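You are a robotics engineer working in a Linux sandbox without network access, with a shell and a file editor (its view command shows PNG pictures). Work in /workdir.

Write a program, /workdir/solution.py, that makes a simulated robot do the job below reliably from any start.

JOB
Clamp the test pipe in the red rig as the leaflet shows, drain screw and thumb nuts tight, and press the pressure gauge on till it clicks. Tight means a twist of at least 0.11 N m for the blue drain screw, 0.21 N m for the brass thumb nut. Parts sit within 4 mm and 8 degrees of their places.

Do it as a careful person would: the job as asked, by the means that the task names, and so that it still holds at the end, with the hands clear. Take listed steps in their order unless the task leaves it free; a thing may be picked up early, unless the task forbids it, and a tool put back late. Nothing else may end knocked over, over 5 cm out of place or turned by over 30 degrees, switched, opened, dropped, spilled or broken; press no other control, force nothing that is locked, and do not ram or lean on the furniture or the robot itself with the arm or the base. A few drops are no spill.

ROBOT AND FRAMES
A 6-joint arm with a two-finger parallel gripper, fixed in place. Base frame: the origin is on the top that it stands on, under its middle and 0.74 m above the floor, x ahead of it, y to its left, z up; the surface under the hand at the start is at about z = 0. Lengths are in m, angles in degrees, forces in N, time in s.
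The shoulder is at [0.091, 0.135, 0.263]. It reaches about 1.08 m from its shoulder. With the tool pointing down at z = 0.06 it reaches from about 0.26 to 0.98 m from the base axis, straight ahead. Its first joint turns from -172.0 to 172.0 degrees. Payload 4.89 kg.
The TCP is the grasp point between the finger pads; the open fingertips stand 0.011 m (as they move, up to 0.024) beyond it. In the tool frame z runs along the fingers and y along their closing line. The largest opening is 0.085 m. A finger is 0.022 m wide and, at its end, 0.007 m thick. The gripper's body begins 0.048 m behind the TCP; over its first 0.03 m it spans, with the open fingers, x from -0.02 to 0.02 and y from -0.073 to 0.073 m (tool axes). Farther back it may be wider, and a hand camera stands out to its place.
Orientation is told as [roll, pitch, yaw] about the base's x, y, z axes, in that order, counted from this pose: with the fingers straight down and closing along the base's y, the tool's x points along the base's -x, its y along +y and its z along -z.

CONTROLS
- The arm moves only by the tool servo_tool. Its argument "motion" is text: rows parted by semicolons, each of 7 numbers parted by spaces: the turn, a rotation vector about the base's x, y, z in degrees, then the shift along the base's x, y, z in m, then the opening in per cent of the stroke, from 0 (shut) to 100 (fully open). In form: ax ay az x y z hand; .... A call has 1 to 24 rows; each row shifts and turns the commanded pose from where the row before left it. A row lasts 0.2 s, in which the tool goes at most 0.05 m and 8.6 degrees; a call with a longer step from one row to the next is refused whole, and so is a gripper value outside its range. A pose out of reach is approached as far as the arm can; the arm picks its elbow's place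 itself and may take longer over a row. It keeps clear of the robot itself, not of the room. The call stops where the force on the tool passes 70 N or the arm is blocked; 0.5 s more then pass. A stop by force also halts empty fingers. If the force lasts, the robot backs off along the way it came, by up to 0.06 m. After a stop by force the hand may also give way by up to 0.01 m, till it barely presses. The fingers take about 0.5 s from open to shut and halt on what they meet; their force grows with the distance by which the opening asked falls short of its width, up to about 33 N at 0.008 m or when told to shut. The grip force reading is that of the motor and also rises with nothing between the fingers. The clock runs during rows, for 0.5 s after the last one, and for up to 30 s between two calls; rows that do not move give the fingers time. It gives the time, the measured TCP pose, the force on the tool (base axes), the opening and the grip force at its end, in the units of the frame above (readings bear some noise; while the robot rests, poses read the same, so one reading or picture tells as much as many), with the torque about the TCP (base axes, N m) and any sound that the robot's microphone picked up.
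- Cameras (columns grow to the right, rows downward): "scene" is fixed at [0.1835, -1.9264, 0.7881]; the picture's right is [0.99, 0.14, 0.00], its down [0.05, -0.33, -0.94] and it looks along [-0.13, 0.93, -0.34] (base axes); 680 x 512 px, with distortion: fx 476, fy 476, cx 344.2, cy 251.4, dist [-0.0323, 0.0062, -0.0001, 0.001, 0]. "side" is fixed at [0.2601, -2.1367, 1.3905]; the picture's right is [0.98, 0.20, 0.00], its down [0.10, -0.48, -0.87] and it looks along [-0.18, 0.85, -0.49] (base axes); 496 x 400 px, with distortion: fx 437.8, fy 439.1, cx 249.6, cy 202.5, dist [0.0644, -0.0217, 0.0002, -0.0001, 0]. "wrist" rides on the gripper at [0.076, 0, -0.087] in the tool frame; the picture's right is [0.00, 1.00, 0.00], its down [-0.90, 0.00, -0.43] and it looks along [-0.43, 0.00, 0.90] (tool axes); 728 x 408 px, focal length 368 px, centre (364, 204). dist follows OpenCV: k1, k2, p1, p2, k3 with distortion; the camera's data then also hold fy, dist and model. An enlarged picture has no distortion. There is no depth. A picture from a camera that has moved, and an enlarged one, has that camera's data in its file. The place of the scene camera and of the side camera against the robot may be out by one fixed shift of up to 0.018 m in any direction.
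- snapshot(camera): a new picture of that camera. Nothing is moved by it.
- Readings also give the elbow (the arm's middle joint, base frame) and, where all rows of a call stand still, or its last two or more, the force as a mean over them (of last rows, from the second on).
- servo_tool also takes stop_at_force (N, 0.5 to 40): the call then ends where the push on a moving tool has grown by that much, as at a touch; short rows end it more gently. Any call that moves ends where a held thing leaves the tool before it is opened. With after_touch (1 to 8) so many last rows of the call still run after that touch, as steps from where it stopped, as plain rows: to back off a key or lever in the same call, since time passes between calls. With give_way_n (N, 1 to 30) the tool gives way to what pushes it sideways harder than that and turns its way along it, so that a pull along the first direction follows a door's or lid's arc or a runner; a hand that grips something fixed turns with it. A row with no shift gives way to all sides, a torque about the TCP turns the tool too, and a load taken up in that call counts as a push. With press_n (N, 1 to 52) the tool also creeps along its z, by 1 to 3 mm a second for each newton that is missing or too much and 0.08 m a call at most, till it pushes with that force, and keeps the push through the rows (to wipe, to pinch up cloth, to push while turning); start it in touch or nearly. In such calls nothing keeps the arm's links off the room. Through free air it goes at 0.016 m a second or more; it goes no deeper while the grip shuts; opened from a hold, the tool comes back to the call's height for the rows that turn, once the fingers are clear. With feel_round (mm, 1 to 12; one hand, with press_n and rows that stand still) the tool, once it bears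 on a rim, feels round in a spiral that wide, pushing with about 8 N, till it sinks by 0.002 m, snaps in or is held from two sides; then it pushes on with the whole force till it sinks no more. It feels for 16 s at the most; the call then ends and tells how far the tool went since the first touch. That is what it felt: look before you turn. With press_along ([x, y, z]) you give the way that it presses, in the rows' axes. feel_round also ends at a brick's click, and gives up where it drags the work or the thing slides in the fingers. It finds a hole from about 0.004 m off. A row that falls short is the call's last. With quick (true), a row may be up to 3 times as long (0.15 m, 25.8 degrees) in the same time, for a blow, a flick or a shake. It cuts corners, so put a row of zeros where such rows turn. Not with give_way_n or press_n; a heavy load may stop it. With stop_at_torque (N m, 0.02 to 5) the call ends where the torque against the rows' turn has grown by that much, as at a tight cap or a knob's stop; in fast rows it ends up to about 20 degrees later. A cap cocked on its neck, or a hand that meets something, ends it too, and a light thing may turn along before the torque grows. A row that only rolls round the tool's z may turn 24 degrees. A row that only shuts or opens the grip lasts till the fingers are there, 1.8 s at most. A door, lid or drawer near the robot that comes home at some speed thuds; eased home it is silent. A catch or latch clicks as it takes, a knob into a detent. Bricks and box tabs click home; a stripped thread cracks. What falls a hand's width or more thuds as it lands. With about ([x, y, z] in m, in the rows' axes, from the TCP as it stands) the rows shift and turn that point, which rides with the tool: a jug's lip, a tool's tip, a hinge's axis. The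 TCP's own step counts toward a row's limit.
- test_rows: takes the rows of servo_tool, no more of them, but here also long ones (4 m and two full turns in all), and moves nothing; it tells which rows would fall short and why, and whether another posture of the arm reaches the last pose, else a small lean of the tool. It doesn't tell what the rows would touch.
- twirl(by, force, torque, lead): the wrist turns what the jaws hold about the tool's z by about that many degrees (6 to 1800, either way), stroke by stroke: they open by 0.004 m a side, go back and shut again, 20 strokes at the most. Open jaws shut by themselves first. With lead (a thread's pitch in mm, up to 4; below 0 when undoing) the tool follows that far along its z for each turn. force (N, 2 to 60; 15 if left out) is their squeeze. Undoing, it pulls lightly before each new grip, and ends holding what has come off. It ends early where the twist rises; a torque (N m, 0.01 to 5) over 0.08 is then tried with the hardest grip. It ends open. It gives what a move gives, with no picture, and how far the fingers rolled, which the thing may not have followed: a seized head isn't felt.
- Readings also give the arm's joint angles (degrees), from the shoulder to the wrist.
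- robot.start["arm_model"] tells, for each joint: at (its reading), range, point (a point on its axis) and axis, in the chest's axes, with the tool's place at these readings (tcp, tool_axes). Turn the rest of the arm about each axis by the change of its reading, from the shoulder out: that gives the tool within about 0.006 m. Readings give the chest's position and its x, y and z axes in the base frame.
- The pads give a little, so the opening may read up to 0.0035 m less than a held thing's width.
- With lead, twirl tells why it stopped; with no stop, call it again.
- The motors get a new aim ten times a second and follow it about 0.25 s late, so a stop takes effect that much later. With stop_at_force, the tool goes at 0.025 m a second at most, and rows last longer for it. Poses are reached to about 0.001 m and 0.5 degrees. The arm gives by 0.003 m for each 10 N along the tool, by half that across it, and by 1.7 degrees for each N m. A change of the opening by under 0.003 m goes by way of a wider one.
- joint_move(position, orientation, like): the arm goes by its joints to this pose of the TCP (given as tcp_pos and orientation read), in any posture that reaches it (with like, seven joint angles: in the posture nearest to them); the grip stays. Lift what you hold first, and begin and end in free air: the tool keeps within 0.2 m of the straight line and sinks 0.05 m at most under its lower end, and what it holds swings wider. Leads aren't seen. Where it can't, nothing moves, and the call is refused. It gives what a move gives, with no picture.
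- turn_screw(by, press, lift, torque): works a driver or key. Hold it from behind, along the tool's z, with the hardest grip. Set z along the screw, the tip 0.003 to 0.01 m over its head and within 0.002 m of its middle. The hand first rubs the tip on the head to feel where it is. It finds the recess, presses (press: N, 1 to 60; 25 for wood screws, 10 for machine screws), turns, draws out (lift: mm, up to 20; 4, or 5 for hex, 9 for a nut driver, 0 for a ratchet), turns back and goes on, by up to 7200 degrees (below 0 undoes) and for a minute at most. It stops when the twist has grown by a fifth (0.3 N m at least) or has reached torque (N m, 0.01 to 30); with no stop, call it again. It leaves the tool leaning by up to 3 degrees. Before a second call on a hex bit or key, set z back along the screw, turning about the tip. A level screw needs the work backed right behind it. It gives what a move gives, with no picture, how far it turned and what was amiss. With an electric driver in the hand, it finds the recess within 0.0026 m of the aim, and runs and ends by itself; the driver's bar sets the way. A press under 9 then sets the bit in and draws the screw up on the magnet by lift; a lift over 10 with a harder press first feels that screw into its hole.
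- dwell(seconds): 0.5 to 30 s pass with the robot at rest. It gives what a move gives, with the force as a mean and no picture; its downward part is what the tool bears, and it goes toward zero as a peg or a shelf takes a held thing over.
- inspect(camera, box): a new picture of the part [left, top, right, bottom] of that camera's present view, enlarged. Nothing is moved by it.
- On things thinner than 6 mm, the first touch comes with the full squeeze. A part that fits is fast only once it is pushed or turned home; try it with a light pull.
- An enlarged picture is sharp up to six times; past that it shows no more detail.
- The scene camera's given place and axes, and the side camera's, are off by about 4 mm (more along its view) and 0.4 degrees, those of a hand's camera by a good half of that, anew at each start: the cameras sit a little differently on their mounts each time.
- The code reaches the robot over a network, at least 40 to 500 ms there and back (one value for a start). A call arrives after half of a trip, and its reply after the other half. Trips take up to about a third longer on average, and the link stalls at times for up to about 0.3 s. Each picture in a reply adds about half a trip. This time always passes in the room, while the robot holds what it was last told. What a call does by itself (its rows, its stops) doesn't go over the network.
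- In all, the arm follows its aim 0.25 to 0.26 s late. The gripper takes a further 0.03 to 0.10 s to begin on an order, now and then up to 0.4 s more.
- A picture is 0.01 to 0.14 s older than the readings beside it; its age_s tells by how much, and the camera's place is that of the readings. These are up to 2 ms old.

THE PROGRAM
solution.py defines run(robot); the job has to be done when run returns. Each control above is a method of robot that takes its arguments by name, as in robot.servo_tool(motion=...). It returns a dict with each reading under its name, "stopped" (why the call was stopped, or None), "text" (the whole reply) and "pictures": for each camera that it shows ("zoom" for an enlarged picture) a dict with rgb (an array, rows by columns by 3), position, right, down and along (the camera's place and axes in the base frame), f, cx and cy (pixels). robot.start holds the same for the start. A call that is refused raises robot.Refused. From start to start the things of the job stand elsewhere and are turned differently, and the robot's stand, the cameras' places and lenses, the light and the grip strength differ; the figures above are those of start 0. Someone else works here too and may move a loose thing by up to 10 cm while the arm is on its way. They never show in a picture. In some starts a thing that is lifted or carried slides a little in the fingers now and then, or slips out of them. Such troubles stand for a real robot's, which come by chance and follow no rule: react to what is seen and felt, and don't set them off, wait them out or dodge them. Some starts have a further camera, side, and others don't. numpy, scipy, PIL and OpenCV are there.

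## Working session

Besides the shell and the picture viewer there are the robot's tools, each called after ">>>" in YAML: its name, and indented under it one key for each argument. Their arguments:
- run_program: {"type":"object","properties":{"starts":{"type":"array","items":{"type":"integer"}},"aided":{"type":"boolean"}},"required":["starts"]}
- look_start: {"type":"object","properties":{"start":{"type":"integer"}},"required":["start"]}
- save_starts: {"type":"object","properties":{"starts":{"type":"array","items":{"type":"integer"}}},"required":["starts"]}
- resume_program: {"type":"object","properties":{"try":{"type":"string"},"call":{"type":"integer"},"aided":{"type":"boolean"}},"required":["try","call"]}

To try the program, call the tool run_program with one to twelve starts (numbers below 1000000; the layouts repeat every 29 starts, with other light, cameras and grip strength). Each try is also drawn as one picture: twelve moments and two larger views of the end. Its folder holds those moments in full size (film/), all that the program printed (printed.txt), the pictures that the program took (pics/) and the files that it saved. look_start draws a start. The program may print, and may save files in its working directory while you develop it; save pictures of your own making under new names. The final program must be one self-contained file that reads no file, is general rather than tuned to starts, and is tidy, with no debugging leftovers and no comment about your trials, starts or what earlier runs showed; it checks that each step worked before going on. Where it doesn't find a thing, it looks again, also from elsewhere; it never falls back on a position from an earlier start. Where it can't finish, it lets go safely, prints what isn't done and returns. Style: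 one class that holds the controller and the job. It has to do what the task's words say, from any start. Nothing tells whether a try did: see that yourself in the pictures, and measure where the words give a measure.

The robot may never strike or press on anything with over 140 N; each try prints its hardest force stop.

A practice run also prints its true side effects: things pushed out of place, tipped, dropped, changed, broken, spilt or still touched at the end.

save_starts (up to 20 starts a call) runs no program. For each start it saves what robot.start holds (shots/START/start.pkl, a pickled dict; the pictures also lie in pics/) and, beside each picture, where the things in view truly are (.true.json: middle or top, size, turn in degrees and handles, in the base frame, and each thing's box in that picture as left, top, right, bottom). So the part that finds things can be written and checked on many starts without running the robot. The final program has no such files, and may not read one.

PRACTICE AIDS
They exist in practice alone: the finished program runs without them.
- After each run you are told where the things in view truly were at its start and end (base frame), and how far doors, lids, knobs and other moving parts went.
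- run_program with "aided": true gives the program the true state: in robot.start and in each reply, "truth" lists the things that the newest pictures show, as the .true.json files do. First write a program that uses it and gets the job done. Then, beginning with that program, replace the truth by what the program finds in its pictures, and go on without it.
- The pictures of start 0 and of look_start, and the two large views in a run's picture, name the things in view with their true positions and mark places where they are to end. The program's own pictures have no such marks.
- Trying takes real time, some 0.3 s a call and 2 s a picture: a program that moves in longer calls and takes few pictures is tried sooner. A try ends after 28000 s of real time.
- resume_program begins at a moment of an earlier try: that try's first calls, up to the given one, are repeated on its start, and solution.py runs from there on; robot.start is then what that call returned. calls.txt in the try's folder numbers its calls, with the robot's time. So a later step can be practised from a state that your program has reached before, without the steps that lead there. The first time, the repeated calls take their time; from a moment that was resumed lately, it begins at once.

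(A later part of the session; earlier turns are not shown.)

```bash
cd /workdir && ls -la . src dev data && wc -l src/* && cat src/a_geometry.py src/b_models.py src/c_robot.py
```

```text
.:
total 48
drwxr-xr-x 10 agent agent 4096 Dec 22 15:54 .
drwxr-xr-x 22 root  root  4096 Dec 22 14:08 ..
drwxr-xr-x  2 agent agent 4096 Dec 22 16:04 data
drwxr-xr-x  2 agent agent 4096 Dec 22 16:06 dev
drwxr-xr-x  2 agent agent 4096 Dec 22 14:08 pics
drwxr-xr-x 34 agent agent 4096 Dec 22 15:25 runs
drwxr-xr-x 31 agent agent 4096 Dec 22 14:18 shots
-rw-r--r--  1 agent agent 4345 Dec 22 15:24 solution.py
drwxr-xr-x  2 agent agent 4096 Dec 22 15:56 src
drwxr-xr-x  3 agent agent 4096 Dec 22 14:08 start0
drwxr-xr-x  2 agent agent 4096 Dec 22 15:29 view

data:
total 82904
drwxr-xr-x  2 agent agent    4096 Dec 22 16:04 .
drwxr-xr-x 10 agent agent    4096 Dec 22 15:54 ..
-rw-r--r--  1 agent agent     440 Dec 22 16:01 rig3.pkl
-rw-r--r--  1 agent agent    5306 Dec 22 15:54 rigs.pkl
-rw-r--r--  1 agent agent    2933 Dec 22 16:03 surv0.pkl
-rw-r--r--  1 agent agent    3299 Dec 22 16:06 surv1.pkl
-rw-r--r--  1 agent agent    4031 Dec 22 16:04 surv11.pkl
-rw-r--r--  1 agent agent    3299 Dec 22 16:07 surv12.pkl
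-rw-r--r--  1 agent agent    2567 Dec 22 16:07 surv14.pkl
-rw-r--r--  1 agent agent    3116 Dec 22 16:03 surv15.pkl
-rw-r--r--  1 agent agent    2933 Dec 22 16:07 surv16.pkl
-rw-r--r--  1 agent agent    2384 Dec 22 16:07 surv17.pkl
-rw-r--r--  1 agent agent    2379 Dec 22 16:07 surv18.pkl
-rw-r--r--  1 agent agent    4031 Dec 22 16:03 surv2.pkl
-rw-r--r--  1 agent agent    3116 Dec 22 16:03 surv21.pkl
-rw-r--r--  1 agent agent    3848 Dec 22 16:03 surv27.pkl
-rw-r--r--  1 agent agent    2567 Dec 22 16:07 surv4.pkl
-rw-r--r--  1 agent agent    2378 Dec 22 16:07 surv5.pkl
-rw-r--r--  1 agent agent    3848 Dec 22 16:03 surv6.pkl
-rw-r--r--  1 agent agent    3116 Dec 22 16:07 surv8.pkl
-rw-r--r--  1 agent agent 5774125 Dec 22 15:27 v0.pkl
-rw-r--r--  1 agent agent 5155541 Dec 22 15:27 v1.pkl
-rw-r--r--  1 agent agent 5613416 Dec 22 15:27 v11.pkl
-rw-r--r--  1 agent agent 4720747 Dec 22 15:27 v12.pkl
-rw-r--r--  1 agent agent 5338026 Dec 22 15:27 v14.pkl
-rw-r--r--  1 agent agent 5614062 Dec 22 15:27 v15.pkl
-rw-r--r--  1 agent agent 5284131 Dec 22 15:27 v16.pkl
-rw-r--r--  1 agent agent 5050224 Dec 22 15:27 v17.pkl
-rw-r--r--  1 agent agent 4958300 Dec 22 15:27 v18.pkl
-rw-r--r--  1 agent agent 6337135 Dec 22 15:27 v2.pkl
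-rw-r--r--  1 agent agent 4503495 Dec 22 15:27 v21.pkl
-rw-r--r--  1 agent agent 5221802 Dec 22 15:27 v27.pkl
-rw-r--r--  1 agent agent 5539691 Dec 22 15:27 v4.pkl
-rw-r--r--  1 agent agent 5712201 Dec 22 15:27 v5.pkl
-rw-r--r--  1 agent agent 5420109 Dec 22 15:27 v6.pkl
-rw-r--r--  1 agent agent 4530931 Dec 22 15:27 v8.pkl

dev:
total 72
drwxr-xr-x  2 agent agent 4096 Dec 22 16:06 .
drwxr-xr-x 10 agent agent 4096 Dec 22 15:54 ..
-rw-r--r--  1 agent agent 6269 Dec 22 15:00 base.py
-rw-r--r--  1 agent agent  900 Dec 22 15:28 crops.py
-rw-r--r--  1 agent agent  949 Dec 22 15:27 data.py
-rw-r--r--  1 agent agent 1202 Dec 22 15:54 lib.py
-rw-r--r--  1 agent agent  689 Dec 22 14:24 mont.py
-rw-r--r--  1 agent agent  951 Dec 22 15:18 t1.py
-rw-r--r--  1 agent agent 1322 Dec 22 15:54 t2.py
-rw-r--r--  1 agent agent  944 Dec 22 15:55 t3.py
-rw-r--r--  1 agent agent 2370 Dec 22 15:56 t4.py
-rw-r--r--  1 agent agent 2312 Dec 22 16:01 t5.py
-rw-r--r--  1 agent agent 2028 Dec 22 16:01 t6.py
-rw-r--r--  1 agent agent  732 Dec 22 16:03 t7.py
-rw-r--r--  1 agent agent 1539 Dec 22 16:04 t8.py
-rw-r--r--  1 agent agent 1882 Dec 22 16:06 t9.py
-rw-r--r--  1 agent agent 1789 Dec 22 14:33 vis0.py

src:
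total 44
drwxr-xr-x  2 agent agent  4096 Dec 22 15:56 .
drwxr-xr-x 10 agent agent  4096 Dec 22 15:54 ..
-rw-r--r--  1 agent agent  4648 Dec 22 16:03 a_geometry.py
-rw-r--r--  1 agent agent  2474 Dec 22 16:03 b_models.py
-rw-r--r--  1 agent agent   901 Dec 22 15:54 c_robot.py
-rw-r--r--  1 agent agent 10063 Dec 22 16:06 d_vision.py
-rw-r--r--  1 agent agent  7891 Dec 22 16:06 e_search.py
  128 src/a_geometry.py
   37 src/b_models.py
   26 src/c_robot.py
  203 src/d_vision.py
  158 src/e_search.py
  552 total
"""Build the leak-test set-up of the leaflet on the red rig.

The hand camera finds the rig and the parts by fitting models of them to the edges in its
pictures. Each part is gripped where the hand has room, measured again between the fingers,
fed in by feel and checked in a last picture. Lengths are in m, angles in degrees.
"""
from types import SimpleNamespace

import cv2
import numpy as np
from scipy.spatial.transform import Rotation

X, Y, Z = np.eye(3)


# ---------------------------------------------------------------- poses and solids

def unit(v):
    return v / np.maximum(np.linalg.norm(v, axis=-1, keepdims=True), 1e-12)


def turn(axis, degrees):
    return Rotation.from_rotvec(np.multiply(axis, degrees), degrees=True).as_matrix()


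def frame(place=(0, 0, 0), axes=np.eye(3)):
    pose = np.eye(4)
    pose[:3, :3], pose[:3, 3] = axes, place
    return pose


def carry(pose, points):
    return np.asarray(points) @ pose[:3, :3].T + pose[:3, 3]


def shifted(pose, by):
    return frame(pose[:3, 3] + by, pose[:3, :3])


def angle(a, b):
    return np.degrees(np.arccos(np.clip(unit(a) @ unit(b), -1, 1)))


def heading(pose):
    return np.degrees(np.arctan2(pose[1, 0], pose[0, 0]))


def gap(a, b):
    """Level distance between two poses."""
    return np.linalg.norm(a[:2, 3] - b[:2, 3])


def circle(radius, z=0.0, x=0.0, y=0.0, count=12):
    a = np.arange(count) * 2 * np.pi / count
    return np.column_stack([x + radius * np.cos(a), y + radius * np.sin(a), np.full(count, z)])


def prism(outline, low, high, rounded=False, pose=np.eye(4), step=0.004):
    """A convex block: a counter-clockwise outline drawn out along z.

    Each row of its edges holds a point, the edge's direction, the normals of the two faces that
    meet there, and 1 where the edge shows only as an outline (the side of a cylinder).
    """
    def along(a, b):
        count = max(1, round(np.linalg.norm(b - a) / step))
        return a + (b - a) * ((np.arange(count) + 0.5) / count)[:, None]

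    foot = np.column_stack([np.asarray(outline)[:, :2], np.full(len(outline), low)])
    rise = Z * (high - low)
    ways = unit(np.roll(foot, -1, axis=0) - foot)
    sides = np.cross(ways, Z)
    edges = []
    for i, (a, b) in enumerate(zip(foot, np.roll(foot, -1, axis=0))):
        edges += [[*p, *ways[i], *sides[i], *-Z, 0] for p in along(a, b)]
        edges += [[*p, *ways[i], *sides[i], *Z, 0] for p in along(a + rise, b + rise)]
        edges += [[*p, *Z, *sides[i], *sides[i - 1], rounded] for p in along(a, a + rise)]
    edges = np.array(edges, float)
    edges[:, :12] = (edges[:, :12].reshape(-1, 3) @ pose[:3, :3].T).reshape(-1, 12)
    edges[:, :3] += pose[:3, 3]
    normals = np.vstack([sides, -Z, Z]) @ pose[:3, :3].T
    corners = carry(pose, np.vstack([foot, foot + rise]))
    return SimpleNamespace(corners=corners, normals=normals, edges=edges,
                           limits=(corners @ normals.T).max(axis=0))


def box(xs, ys, zs, **more):
    return prism([(xs[0], ys[0]), (xs[1], ys[0]), (xs[1], ys[1]), (xs[0], ys[1])], *zs, **more)


def cylinder(radius, low, high, x=0.0, y=0.0, **more):
    count = int(np.clip(4 * round(radius / 0.002), 16, 48))
    return prism(circle(radius / np.cos(np.pi / count), 0, x, y, count), low, high, True, **more)


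def bore(radius, z, x=0.0, y=0.0, facing=Z):
    """The edges of a hole's mouth."""
    points = circle(radius, z, x, y, int(np.clip(radius / 0.0005, 12, 48)))
    ways = unit(np.cross(Z, points - [x, y, z]))
    return np.array([[*p, *w, *facing, *facing, 0] for p, w in zip(points, ways)])


def through(radius, height, x=0.0):
    return np.vstack([bore(radius, height, x), bore(radius, 0.0, x, facing=-Z)])


def top_edges_only(block):
    """For a block whose sides mirror the table: only the edges of its top show."""
    block.edges = block.edges[(block.edges[:, 11] > 0.5)]
    block.edges[:, 6:9] = Z
    return block


def solid(blocks, bores=(), **facts):
    return SimpleNamespace(blocks=blocks, corners=np.vstack([b.corners for b in blocks]),
                           edges=np.vstack([b.edges for b in blocks] + list(bores)), **facts)


def pierced(model, eye, points, reach=1.0, inset=0.0003):
    """Which lines from the eye to the points (model's axes) run into the model."""
    hit = np.zeros(len(points), bool)
    for block in model.blocks:
        rate = (points - eye) @ block.normals.T
        at = (block.limits - inset - block.normals @ eye) / np.where(rate == 0, 1e-12, rate)
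        enter = np.where(rate < 0, at, 0).max(axis=1)
        hit |= enter < np.minimum(np.where(rate >= 0, at, np.inf).min(axis=1), reach)
    return hit


# ---------------------------------------------------------------- the things of the job
# The rig's origin is on the table under its ring; x runs through the studs, -y is its front.

PLATE, STUD, STUD_TOP, BOSS, BOSS_TOP, DIAL = 0.016, 0.058, 0.150, -0.070, 0.030, 0.050
RIG = solid([box((-0.0895, 0.0895), (-0.0876, 0.0477), (0, PLATE)),
             cylinder(0.0336, PLATE, 0.021), cylinder(0.0097, PLATE, BOSS_TOP, y=BOSS),
             cylinder(0.004, PLATE, STUD_TOP, x=-STUD), cylinder(0.004, PLATE, STUD_TOP, x=STUD)],
            [bore(0.0298, 0.021), bore(0.0057, BOSS_TOP, y=BOSS)])
LEAFLET = solid([prism([(-0.0965, 0), (0.0965, 0), (0.06, 0.265)], -0.21, 0.21, step=0.015,
                       pose=frame(axes=np.column_stack([Y, Z, X])))])

# A part's origin is the middle of its underside. skin: points that show its colour.
PARTS = {
    "screw": solid([cylinder(0.0035, 0, 0.019), cylinder(0.012, 0.019, 0.0315)],
                   colour="blue", skin=circle(0.007, 0.03)),
    "seal": solid([cylinder(0.028, 0, 0.008), cylinder(0.0203, 0.008, 0.0192)],
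                  colour="dark", skin=circle(0.012, 0.019)),
    "pipe": solid([cylinder(0.0239, 0, 0.08)], [through(0.021, 0.08)],
                  colour="black", skin=circle(0.015, 0.078)),
    "plug": solid([cylinder(0.0205, 0, 0.012), cylinder(0.028, 0.012, 0.02),
                   cylinder(0.009, 0.02, 0.0365), cylinder(0.005, 0.0365, 0.051)],
                  colour="orange", skin=circle(0.021, 0.018)),
    "bar": solid([top_edges_only(box((-0.075, 0.075), (-0.02, 0.02), (0, 0.012)))],
                 [bore(0.01, 0.012), bore(0.005, 0.012, -STUD), bore(0.005, 0.012, STUD)],
                 colour="metal", skin=np.array([(x, y, 0.012) for y in (-0.013, 0.013)
                                                for x in np.linspace(-0.065, 0.065, 8)])),
    "washer": solid([cylinder(0.011, 0, 0.008)], [through(0.0054, 0.008)],
                    colour="grey", skin=circle(0.008, 0.007)),
    "nut": solid([cylinder(0.009, 0, 0.005), cylinder(0.0146, 0.005, 0.0158)],
                 [through(0.0045, 0.0158)], colour="brass", skin=circle(0.01, 0.0158)),
    "gauge": solid([cylinder(0.01, 0, 0.026),
                    cylinder(0.025, -0.0105, 0.0105, pose=frame((0, 0, DIAL), turn(X, 90)))],
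                   colour="metal", skin=np.array([(x, y, 0.073) for y in (-0.006, 0.006)
                                                  for x in (-0.01, -0.003, 0.003, 0.01)])),
}


# ---------------------------------------------------------------- the robot's shape

STROKE = 0.085
CAMERA = np.array([0.076, 0.0, -0.087])
CAMERA_LEAN = 25.6


def fingertip(width):
    """How far the fingertips stand beyond the TCP."""
    return np.sqrt(0.05715 ** 2 - (width / 2 - 0.0052) ** 2) - 0.0326


def finger_boxes(width):
    """x, |y| and z ranges that a finger takes up."""
    half, tip = width / 2, fingertip(width)
    return [((-0.011, 0.011), (half, half + 0.007), (tip - 0.04, tip)),
            ((-0.011, 0.011), (half, half + 0.0135), (tip - 0.045, tip - 0.007)),
            ((-0.02, 0.02), (half, half + 0.024), (tip - 0.07, tip - 0.036)),
            ((-0.02, 0.02), (half, 0.073), (-0.09, tip - 0.056))]


def fingers(width):
    return solid([box(xs, sorted(side * np.array(ys)), zs, step=1)
                  for xs, ys, zs in finger_boxes(width) for side in (-1, 1)])
```

```bash
cd /workdir && cat src/d_vision.py src/e_search.py
```

```text
# ---------------------------------------------------------------- pictures

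TABLE_GREEN = np.array([95.5, 116.0, 98.0])


def make_view(picture, tool=None, width=None, mount=np.eye(4)):
    """A picture with its camera's pose; mount corrects a hand camera's seat on the tool."""
    axes = Rotation.from_matrix(np.array([picture[k] for k in ("right", "down", "along")]).T)
    told = frame(picture["position"], axes.as_matrix())
    view = SimpleNamespace(image=cv2.GaussianBlur(picture["rgb"].astype(np.float32), (0, 0), 0.7),
                           focal=picture["f"], centre=np.array([picture["cx"], picture["cy"]]) - 0.5,
                           told=told, pose=told, tool=tool, screens=[])
    if tool is not None:
        view.screens.append((fingers(width), tool))
        remount(view, mount)
    return view


def remount(view, mount):
    view.pose = view.tool @ mount @ np.linalg.inv(view.tool) @ view.told


def project(view, points):
    local = (points - view.pose[:3, 3]) @ view.pose[:3, :3]
    return view.centre + view.focal * local[..., :2] / np.maximum(local[..., 2:], 0.005)


def rays(view, pixels):
    flat = (np.asarray(pixels, float) - view.centre) / view.focal
    return np.column_stack([flat, np.ones(len(flat))]) @ view.pose[:3, :3].T


def on_level(view, pixels, z):
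    """Where the pixels' lines of sight meet a level plane."""
    ways, eye = rays(view, pixels), view.pose[:3, 3]
    return eye + ways * (z - eye[2]) / np.minimum(ways[:, 2:], -1e-3)


def in_picture(view, pixels, margin=2):
    size = np.array(view.image.shape[1::-1])
    return ((pixels >= margin) & (pixels < size - 1 - margin)).all(axis=-1)


def lookup(layer, pixels, *more):
    u, v = np.moveaxis(np.rint(pixels).astype(int), -1, 0)
    return layer[(v.clip(0, layer.shape[0] - 1), u.clip(0, layer.shape[1] - 1), *more)]


def silhouette(view, things, grow=0):
    mask = np.zeros(view.image.shape[:2], np.uint8)
    for model, pose in things:
        for block in model.blocks:
            pixels = project(view, carry(pose, block.corners)).clip(-2e4, 2e4)
            cv2.fillConvexPoly(mask, cv2.convexHull(np.rint(pixels).astype(np.int32)), 1)
    return cv2.dilate(mask, np.ones((2 * grow + 1,) * 2, np.uint8)) > 0


def redness(image):
    r, g, b = np.moveaxis(image, 2, 0)
    return (r > 1.55 * g) & (r > 1.55 * b) & (g - b < 0.13 * r) & (r > 40)


def colours(view):
    """Masks of the colours in a picture, with the table's green as the standard of the light."""
    if not hasattr(view, "masks"):
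        r, g, b = np.moveaxis(view.image, 2, 0)
        green = (g > 1.08 * r) & (g > 1.04 * b) & (g > 35)
        light = np.median(view.image[green], axis=0) if green.mean() > 0.02 else TABLE_GREEN
        view.balanced = view.image * (TABLE_GREEN / light).astype(np.float32)
        r, g, b = np.moveaxis(view.balanced + 1, 2, 0)
        r, b = r / g, b / g
        table = (r < 0.91) & (b < 0.93) & (b > 0.65) & (r > 0.6) & (g > 24)
        plain = ~table & (np.abs(r - 1) < 0.14 + 4 / g) & (np.abs(b - 1) < 0.16 + 4 / g)
        view.masks = dict(
            table=table, blue=(b > 1.25) & (r < 0.9) & (g > 30), black=g < 24,
            orange=(r > 1.55) & (b < 0.76) & (g > 35), dark=plain & (g > 24) & (g < 90),
            brass=((r > 0.92) & (r < 1.55) & (b < 0.75) & (g > 40)) | ((g > 205) & (r < 1.3)),
            grey=plain & (g < 165), metal=plain & (g > 70) & (b > 0.925 * r))
    return view.masks


def screened(view, points, screens):
    """Which points lie behind the fingers or behind those other things."""
    behind = np.zeros(len(points), bool)
    for screen, where in [*view.screens, *screens]:
        back = np.linalg.inv(where)
        behind |= pierced(screen, carry(back, view.pose[:3, 3]), carry(back, points), inset=0.0)
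    return behind


def outlines(view, model, pose, screens=()):
    """The model's edges that the camera can see: points, their normals and which are its rim."""
    back = np.linalg.inv(pose)
    eye, edges = carry(back, view.pose[:3, 3]), model.edges
    one, other = (((eye - edges[:, :3]) * edges[:, k:k + 3]).sum(axis=1) > 0 for k in (6, 9))
    edges = edges[np.where(edges[:, 12] > 0, one ^ other, one | other)]
    edges = edges[~pierced(model, eye, edges[:, :3])]
    normals = unit(np.cross(edges[:, 3:6], edges[:, :3] - eye))
    normals *= np.where((normals * (edges[:, 6:9] + edges[:, 9:12])).sum(axis=1) < 0, -1, 1)[:, None]
    rim = ~pierced(model, eye, edges[:, :3] + 0.0005 * normals, reach=np.inf)
    mouth = (edges[:, 6:9] == edges[:, 9:12]).all(axis=1)
    points, normals = carry(pose, edges[:, :3]), normals @ pose[:3, :3].T
    seen = in_picture(view, project(view, points)) & ~screened(view, points, screens)
    share = seen[rim | mouth].mean() if (rim | mouth).any() else 0.0
    return SimpleNamespace(points=points[seen], normals=normals[seen], rim=rim[seen],
                           mouth=mouth[seen], share=share)


def edge_gaps(view, lines, reach):
    """How far, in m along the normals, the picture's edges lie from the model's; nan for none."""
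    sight = lines.points - view.pose[:3, 3]
    across = lines.normals @ view.pose[:3, :2]
    scale = view.focal / (sight @ view.pose[:3, 2] * np.linalg.norm(across, axis=1))
    across = unit(across)
    span = max(2.0, reach * np.median(scale))
    steps = np.arange(-np.ceil(span) - 2, np.ceil(span) + 2.1, 0.5)
    spots = project(view, lines.points)[:, None] + steps[:, None] * across[:, None]
    beside = 1.5 * across[:, None, ::-1] * (1, -1)
    left, middle, right = (cv2.remap(view.image, (spots + k * beside).astype(np.float32), None,
                                     cv2.INTER_CUBIC, borderMode=cv2.BORDER_REPLICATE)
                           for k in (-1, 0, 1))
    profile = (left + middle + right) / 3
    slope = np.linalg.norm(profile[:, 2:] - profile[:, :-2], axis=2)
    slant = np.linalg.norm(left - right, axis=2)[:, 2:-2] / 3
    before, here, after = slope[:, :-2], slope[:, 1:-1], slope[:, 2:]
    peak = (here >= before) & (here > after) & (here > 4) & (slant < 0.6 * here)
    best = (np.sqrt(here) * peak * np.exp(-(steps[2:-2] / span) ** 2)).argmax(axis=1)
    before, here, after, peak = (a[np.arange(len(best)), best] for a in (before, here, after, peak))
    found = steps[2:-2][best] + 0.25 * (before - after) / np.minimum(before - 2 * here + after, -1e-6)
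    return np.where(peak, found / scale, np.nan), scale


def fit(views, model, pose, slack, reaches, screens=(), mount=None):
    """Move a model until its edges lie on those of the pictures.

    slack tells how far it may shift (m) and turn (degrees) along and about the base's axes. With
    a mount, the camera's seat on the tool is fitted as well, in place.
    """
    slack = np.concatenate([slack[:3], np.radians(slack[3:]), [0.005] * 3 + [0.01] * 3])
    moved = np.zeros(12)
    for reach in reaches:
        rows, gaps, noise = [], [], []
        for view in views:
            lines = outlines(view, model, pose, screens)
            if not len(lines.points):
                continue
            off, scale = edge_gaps(view, lines, reach)
            at, n, axes = lines.points, lines.normals, view.tool[:3, :3]
            seat = np.hstack([n @ axes, np.cross(at - view.tool[:3, 3], n) @ axes])
            good = np.isfinite(off)
            rows.append(np.hstack([n, np.cross(at - pose[:3, 3], n), -seat * (mount is not None)])[good])
            gaps.append(off[good])
            noise.append(np.maximum(0.4 / scale, 0.0002)[good] * np.where(lines.rim | lines.mouth, 1, 2)[good])
        if sum(map(len, gaps)) < 8:
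            break
        rows, gaps, noise = np.vstack(rows), np.concatenate(gaps), np.concatenate(noise)
        step = np.zeros(12)
        for loose in (0.8, 0.5, 0.3, 0.2, 0.15):
            weight = 1 / (1 + ((gaps - rows @ step) / np.maximum(loose * reach, noise)) ** 2) ** 2
            weighted = rows.T * weight / (3 * noise) ** 2
            step = np.linalg.solve(weighted @ rows + np.diag(slack ** -2.0),
                                   weighted @ gaps - moved / slack ** 2)
        moved += step
        pose = frame(pose[:3, 3] + step[:3], Rotation.from_rotvec(step[3:6]).as_matrix() @ pose[:3, :3])
        if mount is not None:
            mount[:] = frame(step[6:9], Rotation.from_rotvec(step[9:]).as_matrix()) @ mount
            for view in views:
                remount(view, mount)
    return pose


def support(view, model, pose, screens=()):
    """The share of the model's rim and holes, as far as in sight, that has an edge on it."""
    lines = outlines(view, model, pose, screens)
    telling = lines.rim | lines.mouth
    if telling.sum() < 8:
        return 0.0
    off, scale = edge_gaps(view, lines, 0.001)
    return (np.abs(np.nan_to_num(off, nan=1)) < np.maximum(1 / scale, 0.0007))[telling].mean()


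def red_plates(view):
    """Rough poses of the red patches that have about the size of the rig's plate, best first."""
    red = cv2.morphologyEx(redness(view.image).astype(np.uint8), cv2.MORPH_CLOSE, np.ones((3, 3)))
    found = []
    for contour in cv2.findContours(red, cv2.RETR_EXTERNAL, cv2.CHAIN_APPROX_NONE)[0]:
        rim = on_level(view, cv2.convexHull(contour)[:, 0], PLATE)[:, :2].astype(np.float32)
        middle, sides, yaw = cv2.minAreaRect(rim)
        misfit = abs(cv2.contourArea(rim) / 0.0245 - 1)
        if misfit < 0.6 and 0.25 < np.hypot(*middle) < 1.05:
            found.append((misfit, frame((*middle, 0), turn(Z, yaw + 90 * (sides[0] < sides[1])))))
    return [pose for _, pose in sorted(found, key=lambda f: f[0])]


def find_rig(view):
    """The rig's pose in a picture from above, or None."""
    tries = [fit([view], RIG, plate @ frame(axes=turn(Z, yaw)) @ frame((0, 0.02, 0)),
                 (0.02, 0.02, 0.005, 0.3, 0.3, 10), (0.008, 0.005, 0.003, 0.002))
             for plate in red_plates(view) for yaw in (0, 180)]
    best = max(tries, key=lambda pose: support(view, RIG, pose), default=None)
    return best if best is not None and support(view, RIG, best) > 0.6 else None


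def shows_table(views, points):
    """Which points of the table some picture shows bare."""
    bare = np.zeros(points.shape[:-1], bool)
    for view in views:
        pixels = project(view, points)
        bare |= in_picture(view, pixels) & lookup(colours(view)["table"], pixels)
    return bare


def find_leaflet(views, rig):
    """The leaflet stands behind the rig, with bare table before its foot and beside its ends."""
    cell, corner = 0.004, np.array([-0.6, 0.0])
    xs, ys = np.meshgrid(corner[0] + cell * np.arange(300), corner[1] + cell * np.arange(150))
    bare = shows_table(views, carry(rig, np.dstack([xs, ys, 0 * xs])))
    marks = [(x, y, sign) for x in np.linspace(-0.2, 0.2, 11)
             for y, sign in ((-0.102, 1), (-0.091, -1), (-0.06, -1))]
    marks += [(side * x, y, sign) for side in (-1, 1) for y in (-0.09, -0.082, -0.074)
              for x, sign in ((0.219, 1), (0.204, -1))]
    marks = np.array(marks)
    places = np.mgrid[-0.24:0.24:0.005, 0.2:0.46:cell].reshape(2, -1).T
    best = (-np.inf, None)
    for yaw in range(-30, 31, 2):
        spots = places[:, None] + marks[:, :2] @ turn(Z, yaw)[:2, :2].T
        score = lookup(bare, (spots - corner) / cell) @ marks[:, 2]
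        if score.max() > best[0]:
            best = (score.max(), rig @ frame((*places[score.argmax()], 0), turn(Z, yaw)))
    return best[1]


def edge_field(view, spread):
    """For each of eight directions, how clear an edge lies near each pixel."""
    gx, gy = (cv2.Sobel(view.image, cv2.CV_32F, *d, scale=0.125) for d in ((1, 0), (0, 1)))
    xx, yy, xy = (gx * gx).sum(axis=2), (gy * gy).sum(axis=2), (gx * gy).sum(axis=2)
    way, size = 0.5 * np.arctan2(2 * xy, xx - yy), np.sqrt(xx + yy)
    clear = np.clip((size - 2) / (size + 4), 0, 1)
    near = cv2.getStructuringElement(cv2.MORPH_ELLIPSE, (2 * spread + 1,) * 2)
    return np.dstack([cv2.dilate(clear * np.cos(way - np.float32(k * np.pi / 8)) ** 8, near)
                      for k in range(8)])


def resting(model, axes):
    """The pose in which the model, turned so, touches the table."""
    return frame((0, 0, -(model.corners @ axes[2]).min()), axes)


def rest_poses(kind):
    yaws = dict(bar=range(0, 180, 5), gauge=range(0, 180, 12)).get(kind, [0])
    return [resting(PARTS[kind], turn(Z, yaw)) for yaw in yaws]


def likeness(view, kind, pose):
    """From 0 to 1, how well the picture shows that part in that pose."""
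    model, masks = PARTS[kind], colours(view)
    lines = outlines(view, model, pose)
    if lines.share < 0.5 or not lines.rim.any():
        return 0.0
    around = project(view, (lines.points + 0.003 * lines.normals)[lines.rim])
    apart = 1 - lookup(masks[model.colour], around).mean() / 2 - lookup(~masks["table"], around).mean() / 4
    colour = lookup(masks[model.colour], project(view, carry(pose, model.skin))).mean()
    return support(view, model, pose) * colour * apart * lines.share ** 0.5


def fit_lying(views, kind, pose):
    """Fit a part that rests on something. The bar may have an end propped up."""
    if kind != "bar":
        return fit(views, PARTS[kind], pose, (0.01, 0.01, 0.002, 0.1, 0.1, 10), (0.003, 0.002, 0.001))
    tries = []
    for tilt in (0, -7, 7, -14, 14):
        rest = resting(PARTS[kind], turn(Z, heading(pose)) @ turn(Y, tilt))
        top = carry(rest, 0.012 * Z)
        middle = on_level(views[-1], project(views[-1], carry(pose, [0.012 * Z])), top[2])[0]
        tries.append(fit(views, PARTS[kind], shifted(rest, middle - top), (0.01, 0.01, 0.006, 6, 6, 8),
                         (0.006, 0.004, 0.002, 0.001)))
    return max(tries, key=lambda p: sum(support(view, PARTS[kind], p) for view in views))


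def sweep(view, model, mask, field, pixels, rest):
    """Slide the model, resting so, over these pixels: its best places with their scores."""
    skin = carry(rest, model.skin)
    shifts = on_level(view, pixels, skin[:, 2].mean()) - skin.mean(axis=0)
    colour = lookup(mask, project(view, skin + shifts[:, None])).mean(axis=1)
    shifts, colour = shifts[colour > 0.6], colour[colour > 0.6]
    if not len(shifts):
        return []
    middle = shifts.mean(axis=0)
    lines = outlines(view, model, shifted(rest, middle))
    points, normals = (a[lines.rim | lines.mouth] for a in (lines.points, lines.normals))
    if len(points) < 10:
        return []
    across = normals @ view.pose[:3, :2]
    way = np.rint(np.arctan2(across[:, 1], across[:, 0]) * 8 / np.pi).astype(int) % 8
    score = colour * lookup(field, project(view, points - middle + shifts[:, None]), way).mean(axis=1)
    best = []
    while len(best) < 3 and score.max() > 0.22:
        i = score.argmax()
        best.append(SimpleNamespace(score=score[i], pose=shifted(rest, shifts[i])))
        score = score * (np.linalg.norm(shifts - shifts[i], axis=1) > 0.015)
    return best


def strongest(parts, apart=0.015, rivals=1):
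    """The parts in the order of their scores, with so many of a kind at most in one place."""
    kept = []
    for part in sorted(parts, key=lambda p: -p.score):
        if sum(k.kind == part.kind and gap(k.pose, part.pose) < apart for k in kept) < rivals:
            kept.append(part)
    return kept


def find_parts(view, kinds, hidden, poses=rest_poses):
    """The loose parts of those kinds that one picture shows outside the hidden things."""
    masks = colours(view)
    size = view.focal / view.pose[2, 3]
    field = edge_field(view, max(1, round(0.002 * size)))
    top = np.zeros(view.image.shape[:2], np.uint8)
    green = cv2.morphologyEx(masks["table"].astype(np.uint8), cv2.MORPH_OPEN, np.ones((9, 9)))
    if green.any():
        cv2.fillConvexPoly(top, cv2.convexHull(cv2.findNonZero(green)), 1)
    free = (cv2.dilate(top, np.ones((9, 9))) > 0) & ~silhouette(view, view.screens, 1)
    covered = silhouette(view, hidden)
    stride, found = max(1, round(0.0025 * size)), []
    for kind in kinds:
        model, rests, guesses = PARTS[kind], poses(kind), []
        mask = masks[model.colour] & free
        pixels = np.argwhere(mask & covered)[:, ::-1]
        level = max(carry(rest, model.skin)[:, 2].max() for rest in rests)
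        mask[tuple(pixels[screened(view, on_level(view, pixels, level), hidden)].T[::-1])] = False
        patches = cv2.morphologyEx(mask.astype(np.uint8), cv2.MORPH_OPEN, np.ones((2, 2)))
        patches = cv2.morphologyEx(patches, cv2.MORPH_CLOSE, np.ones((round(0.02 * size) | 1,) * 2))
        count, labels = cv2.connectedComponents(patches)
        for label in range(1, count):
            pixels = np.argwhere(labels[::stride, ::stride] == label)[:, ::-1] * stride
            for rest in rests if len(pixels) > 8 else ():
                guesses += sweep(view, model, mask, field, pixels, rest)
        for guess in guesses:
            guess.kind = kind
        for guess in strongest(guesses, 0.03 if kind == "bar" else 0.015, 2)[:4 if kind == "bar" else 14]:
            guess.pose = fit_lying([view], kind, guess.pose)
            guess.score = likeness(view, kind, guess.pose)
            found.append(guess)
    return strongest([part for part in found if part.score > 0.3])


def parts_in(views, kinds, hidden, poses=rest_poses):
    """The loose parts, each scored by all the pictures that ought to show it."""
    seen = [find_parts(view, kinds, hidden, poses) for view in views]
    parts = []
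    for part in sum(seen, []):
        scores = []
        for view, others in zip(views, seen):
            same = [o.score for o in others if o.kind == part.kind and gap(o.pose, part.pose) < 0.01]
            if same or outlines(view, PARTS[part.kind], part.pose, hidden).share > 0.9:
                scores.append(max(same, default=0))
        parts.append(SimpleNamespace(kind=part.kind, pose=part.pose,
                                     score=(sum(scores) + 0.1 * part.score) / (len(scores) + 0.6)))
    return strongest(parts, 0.02)
```

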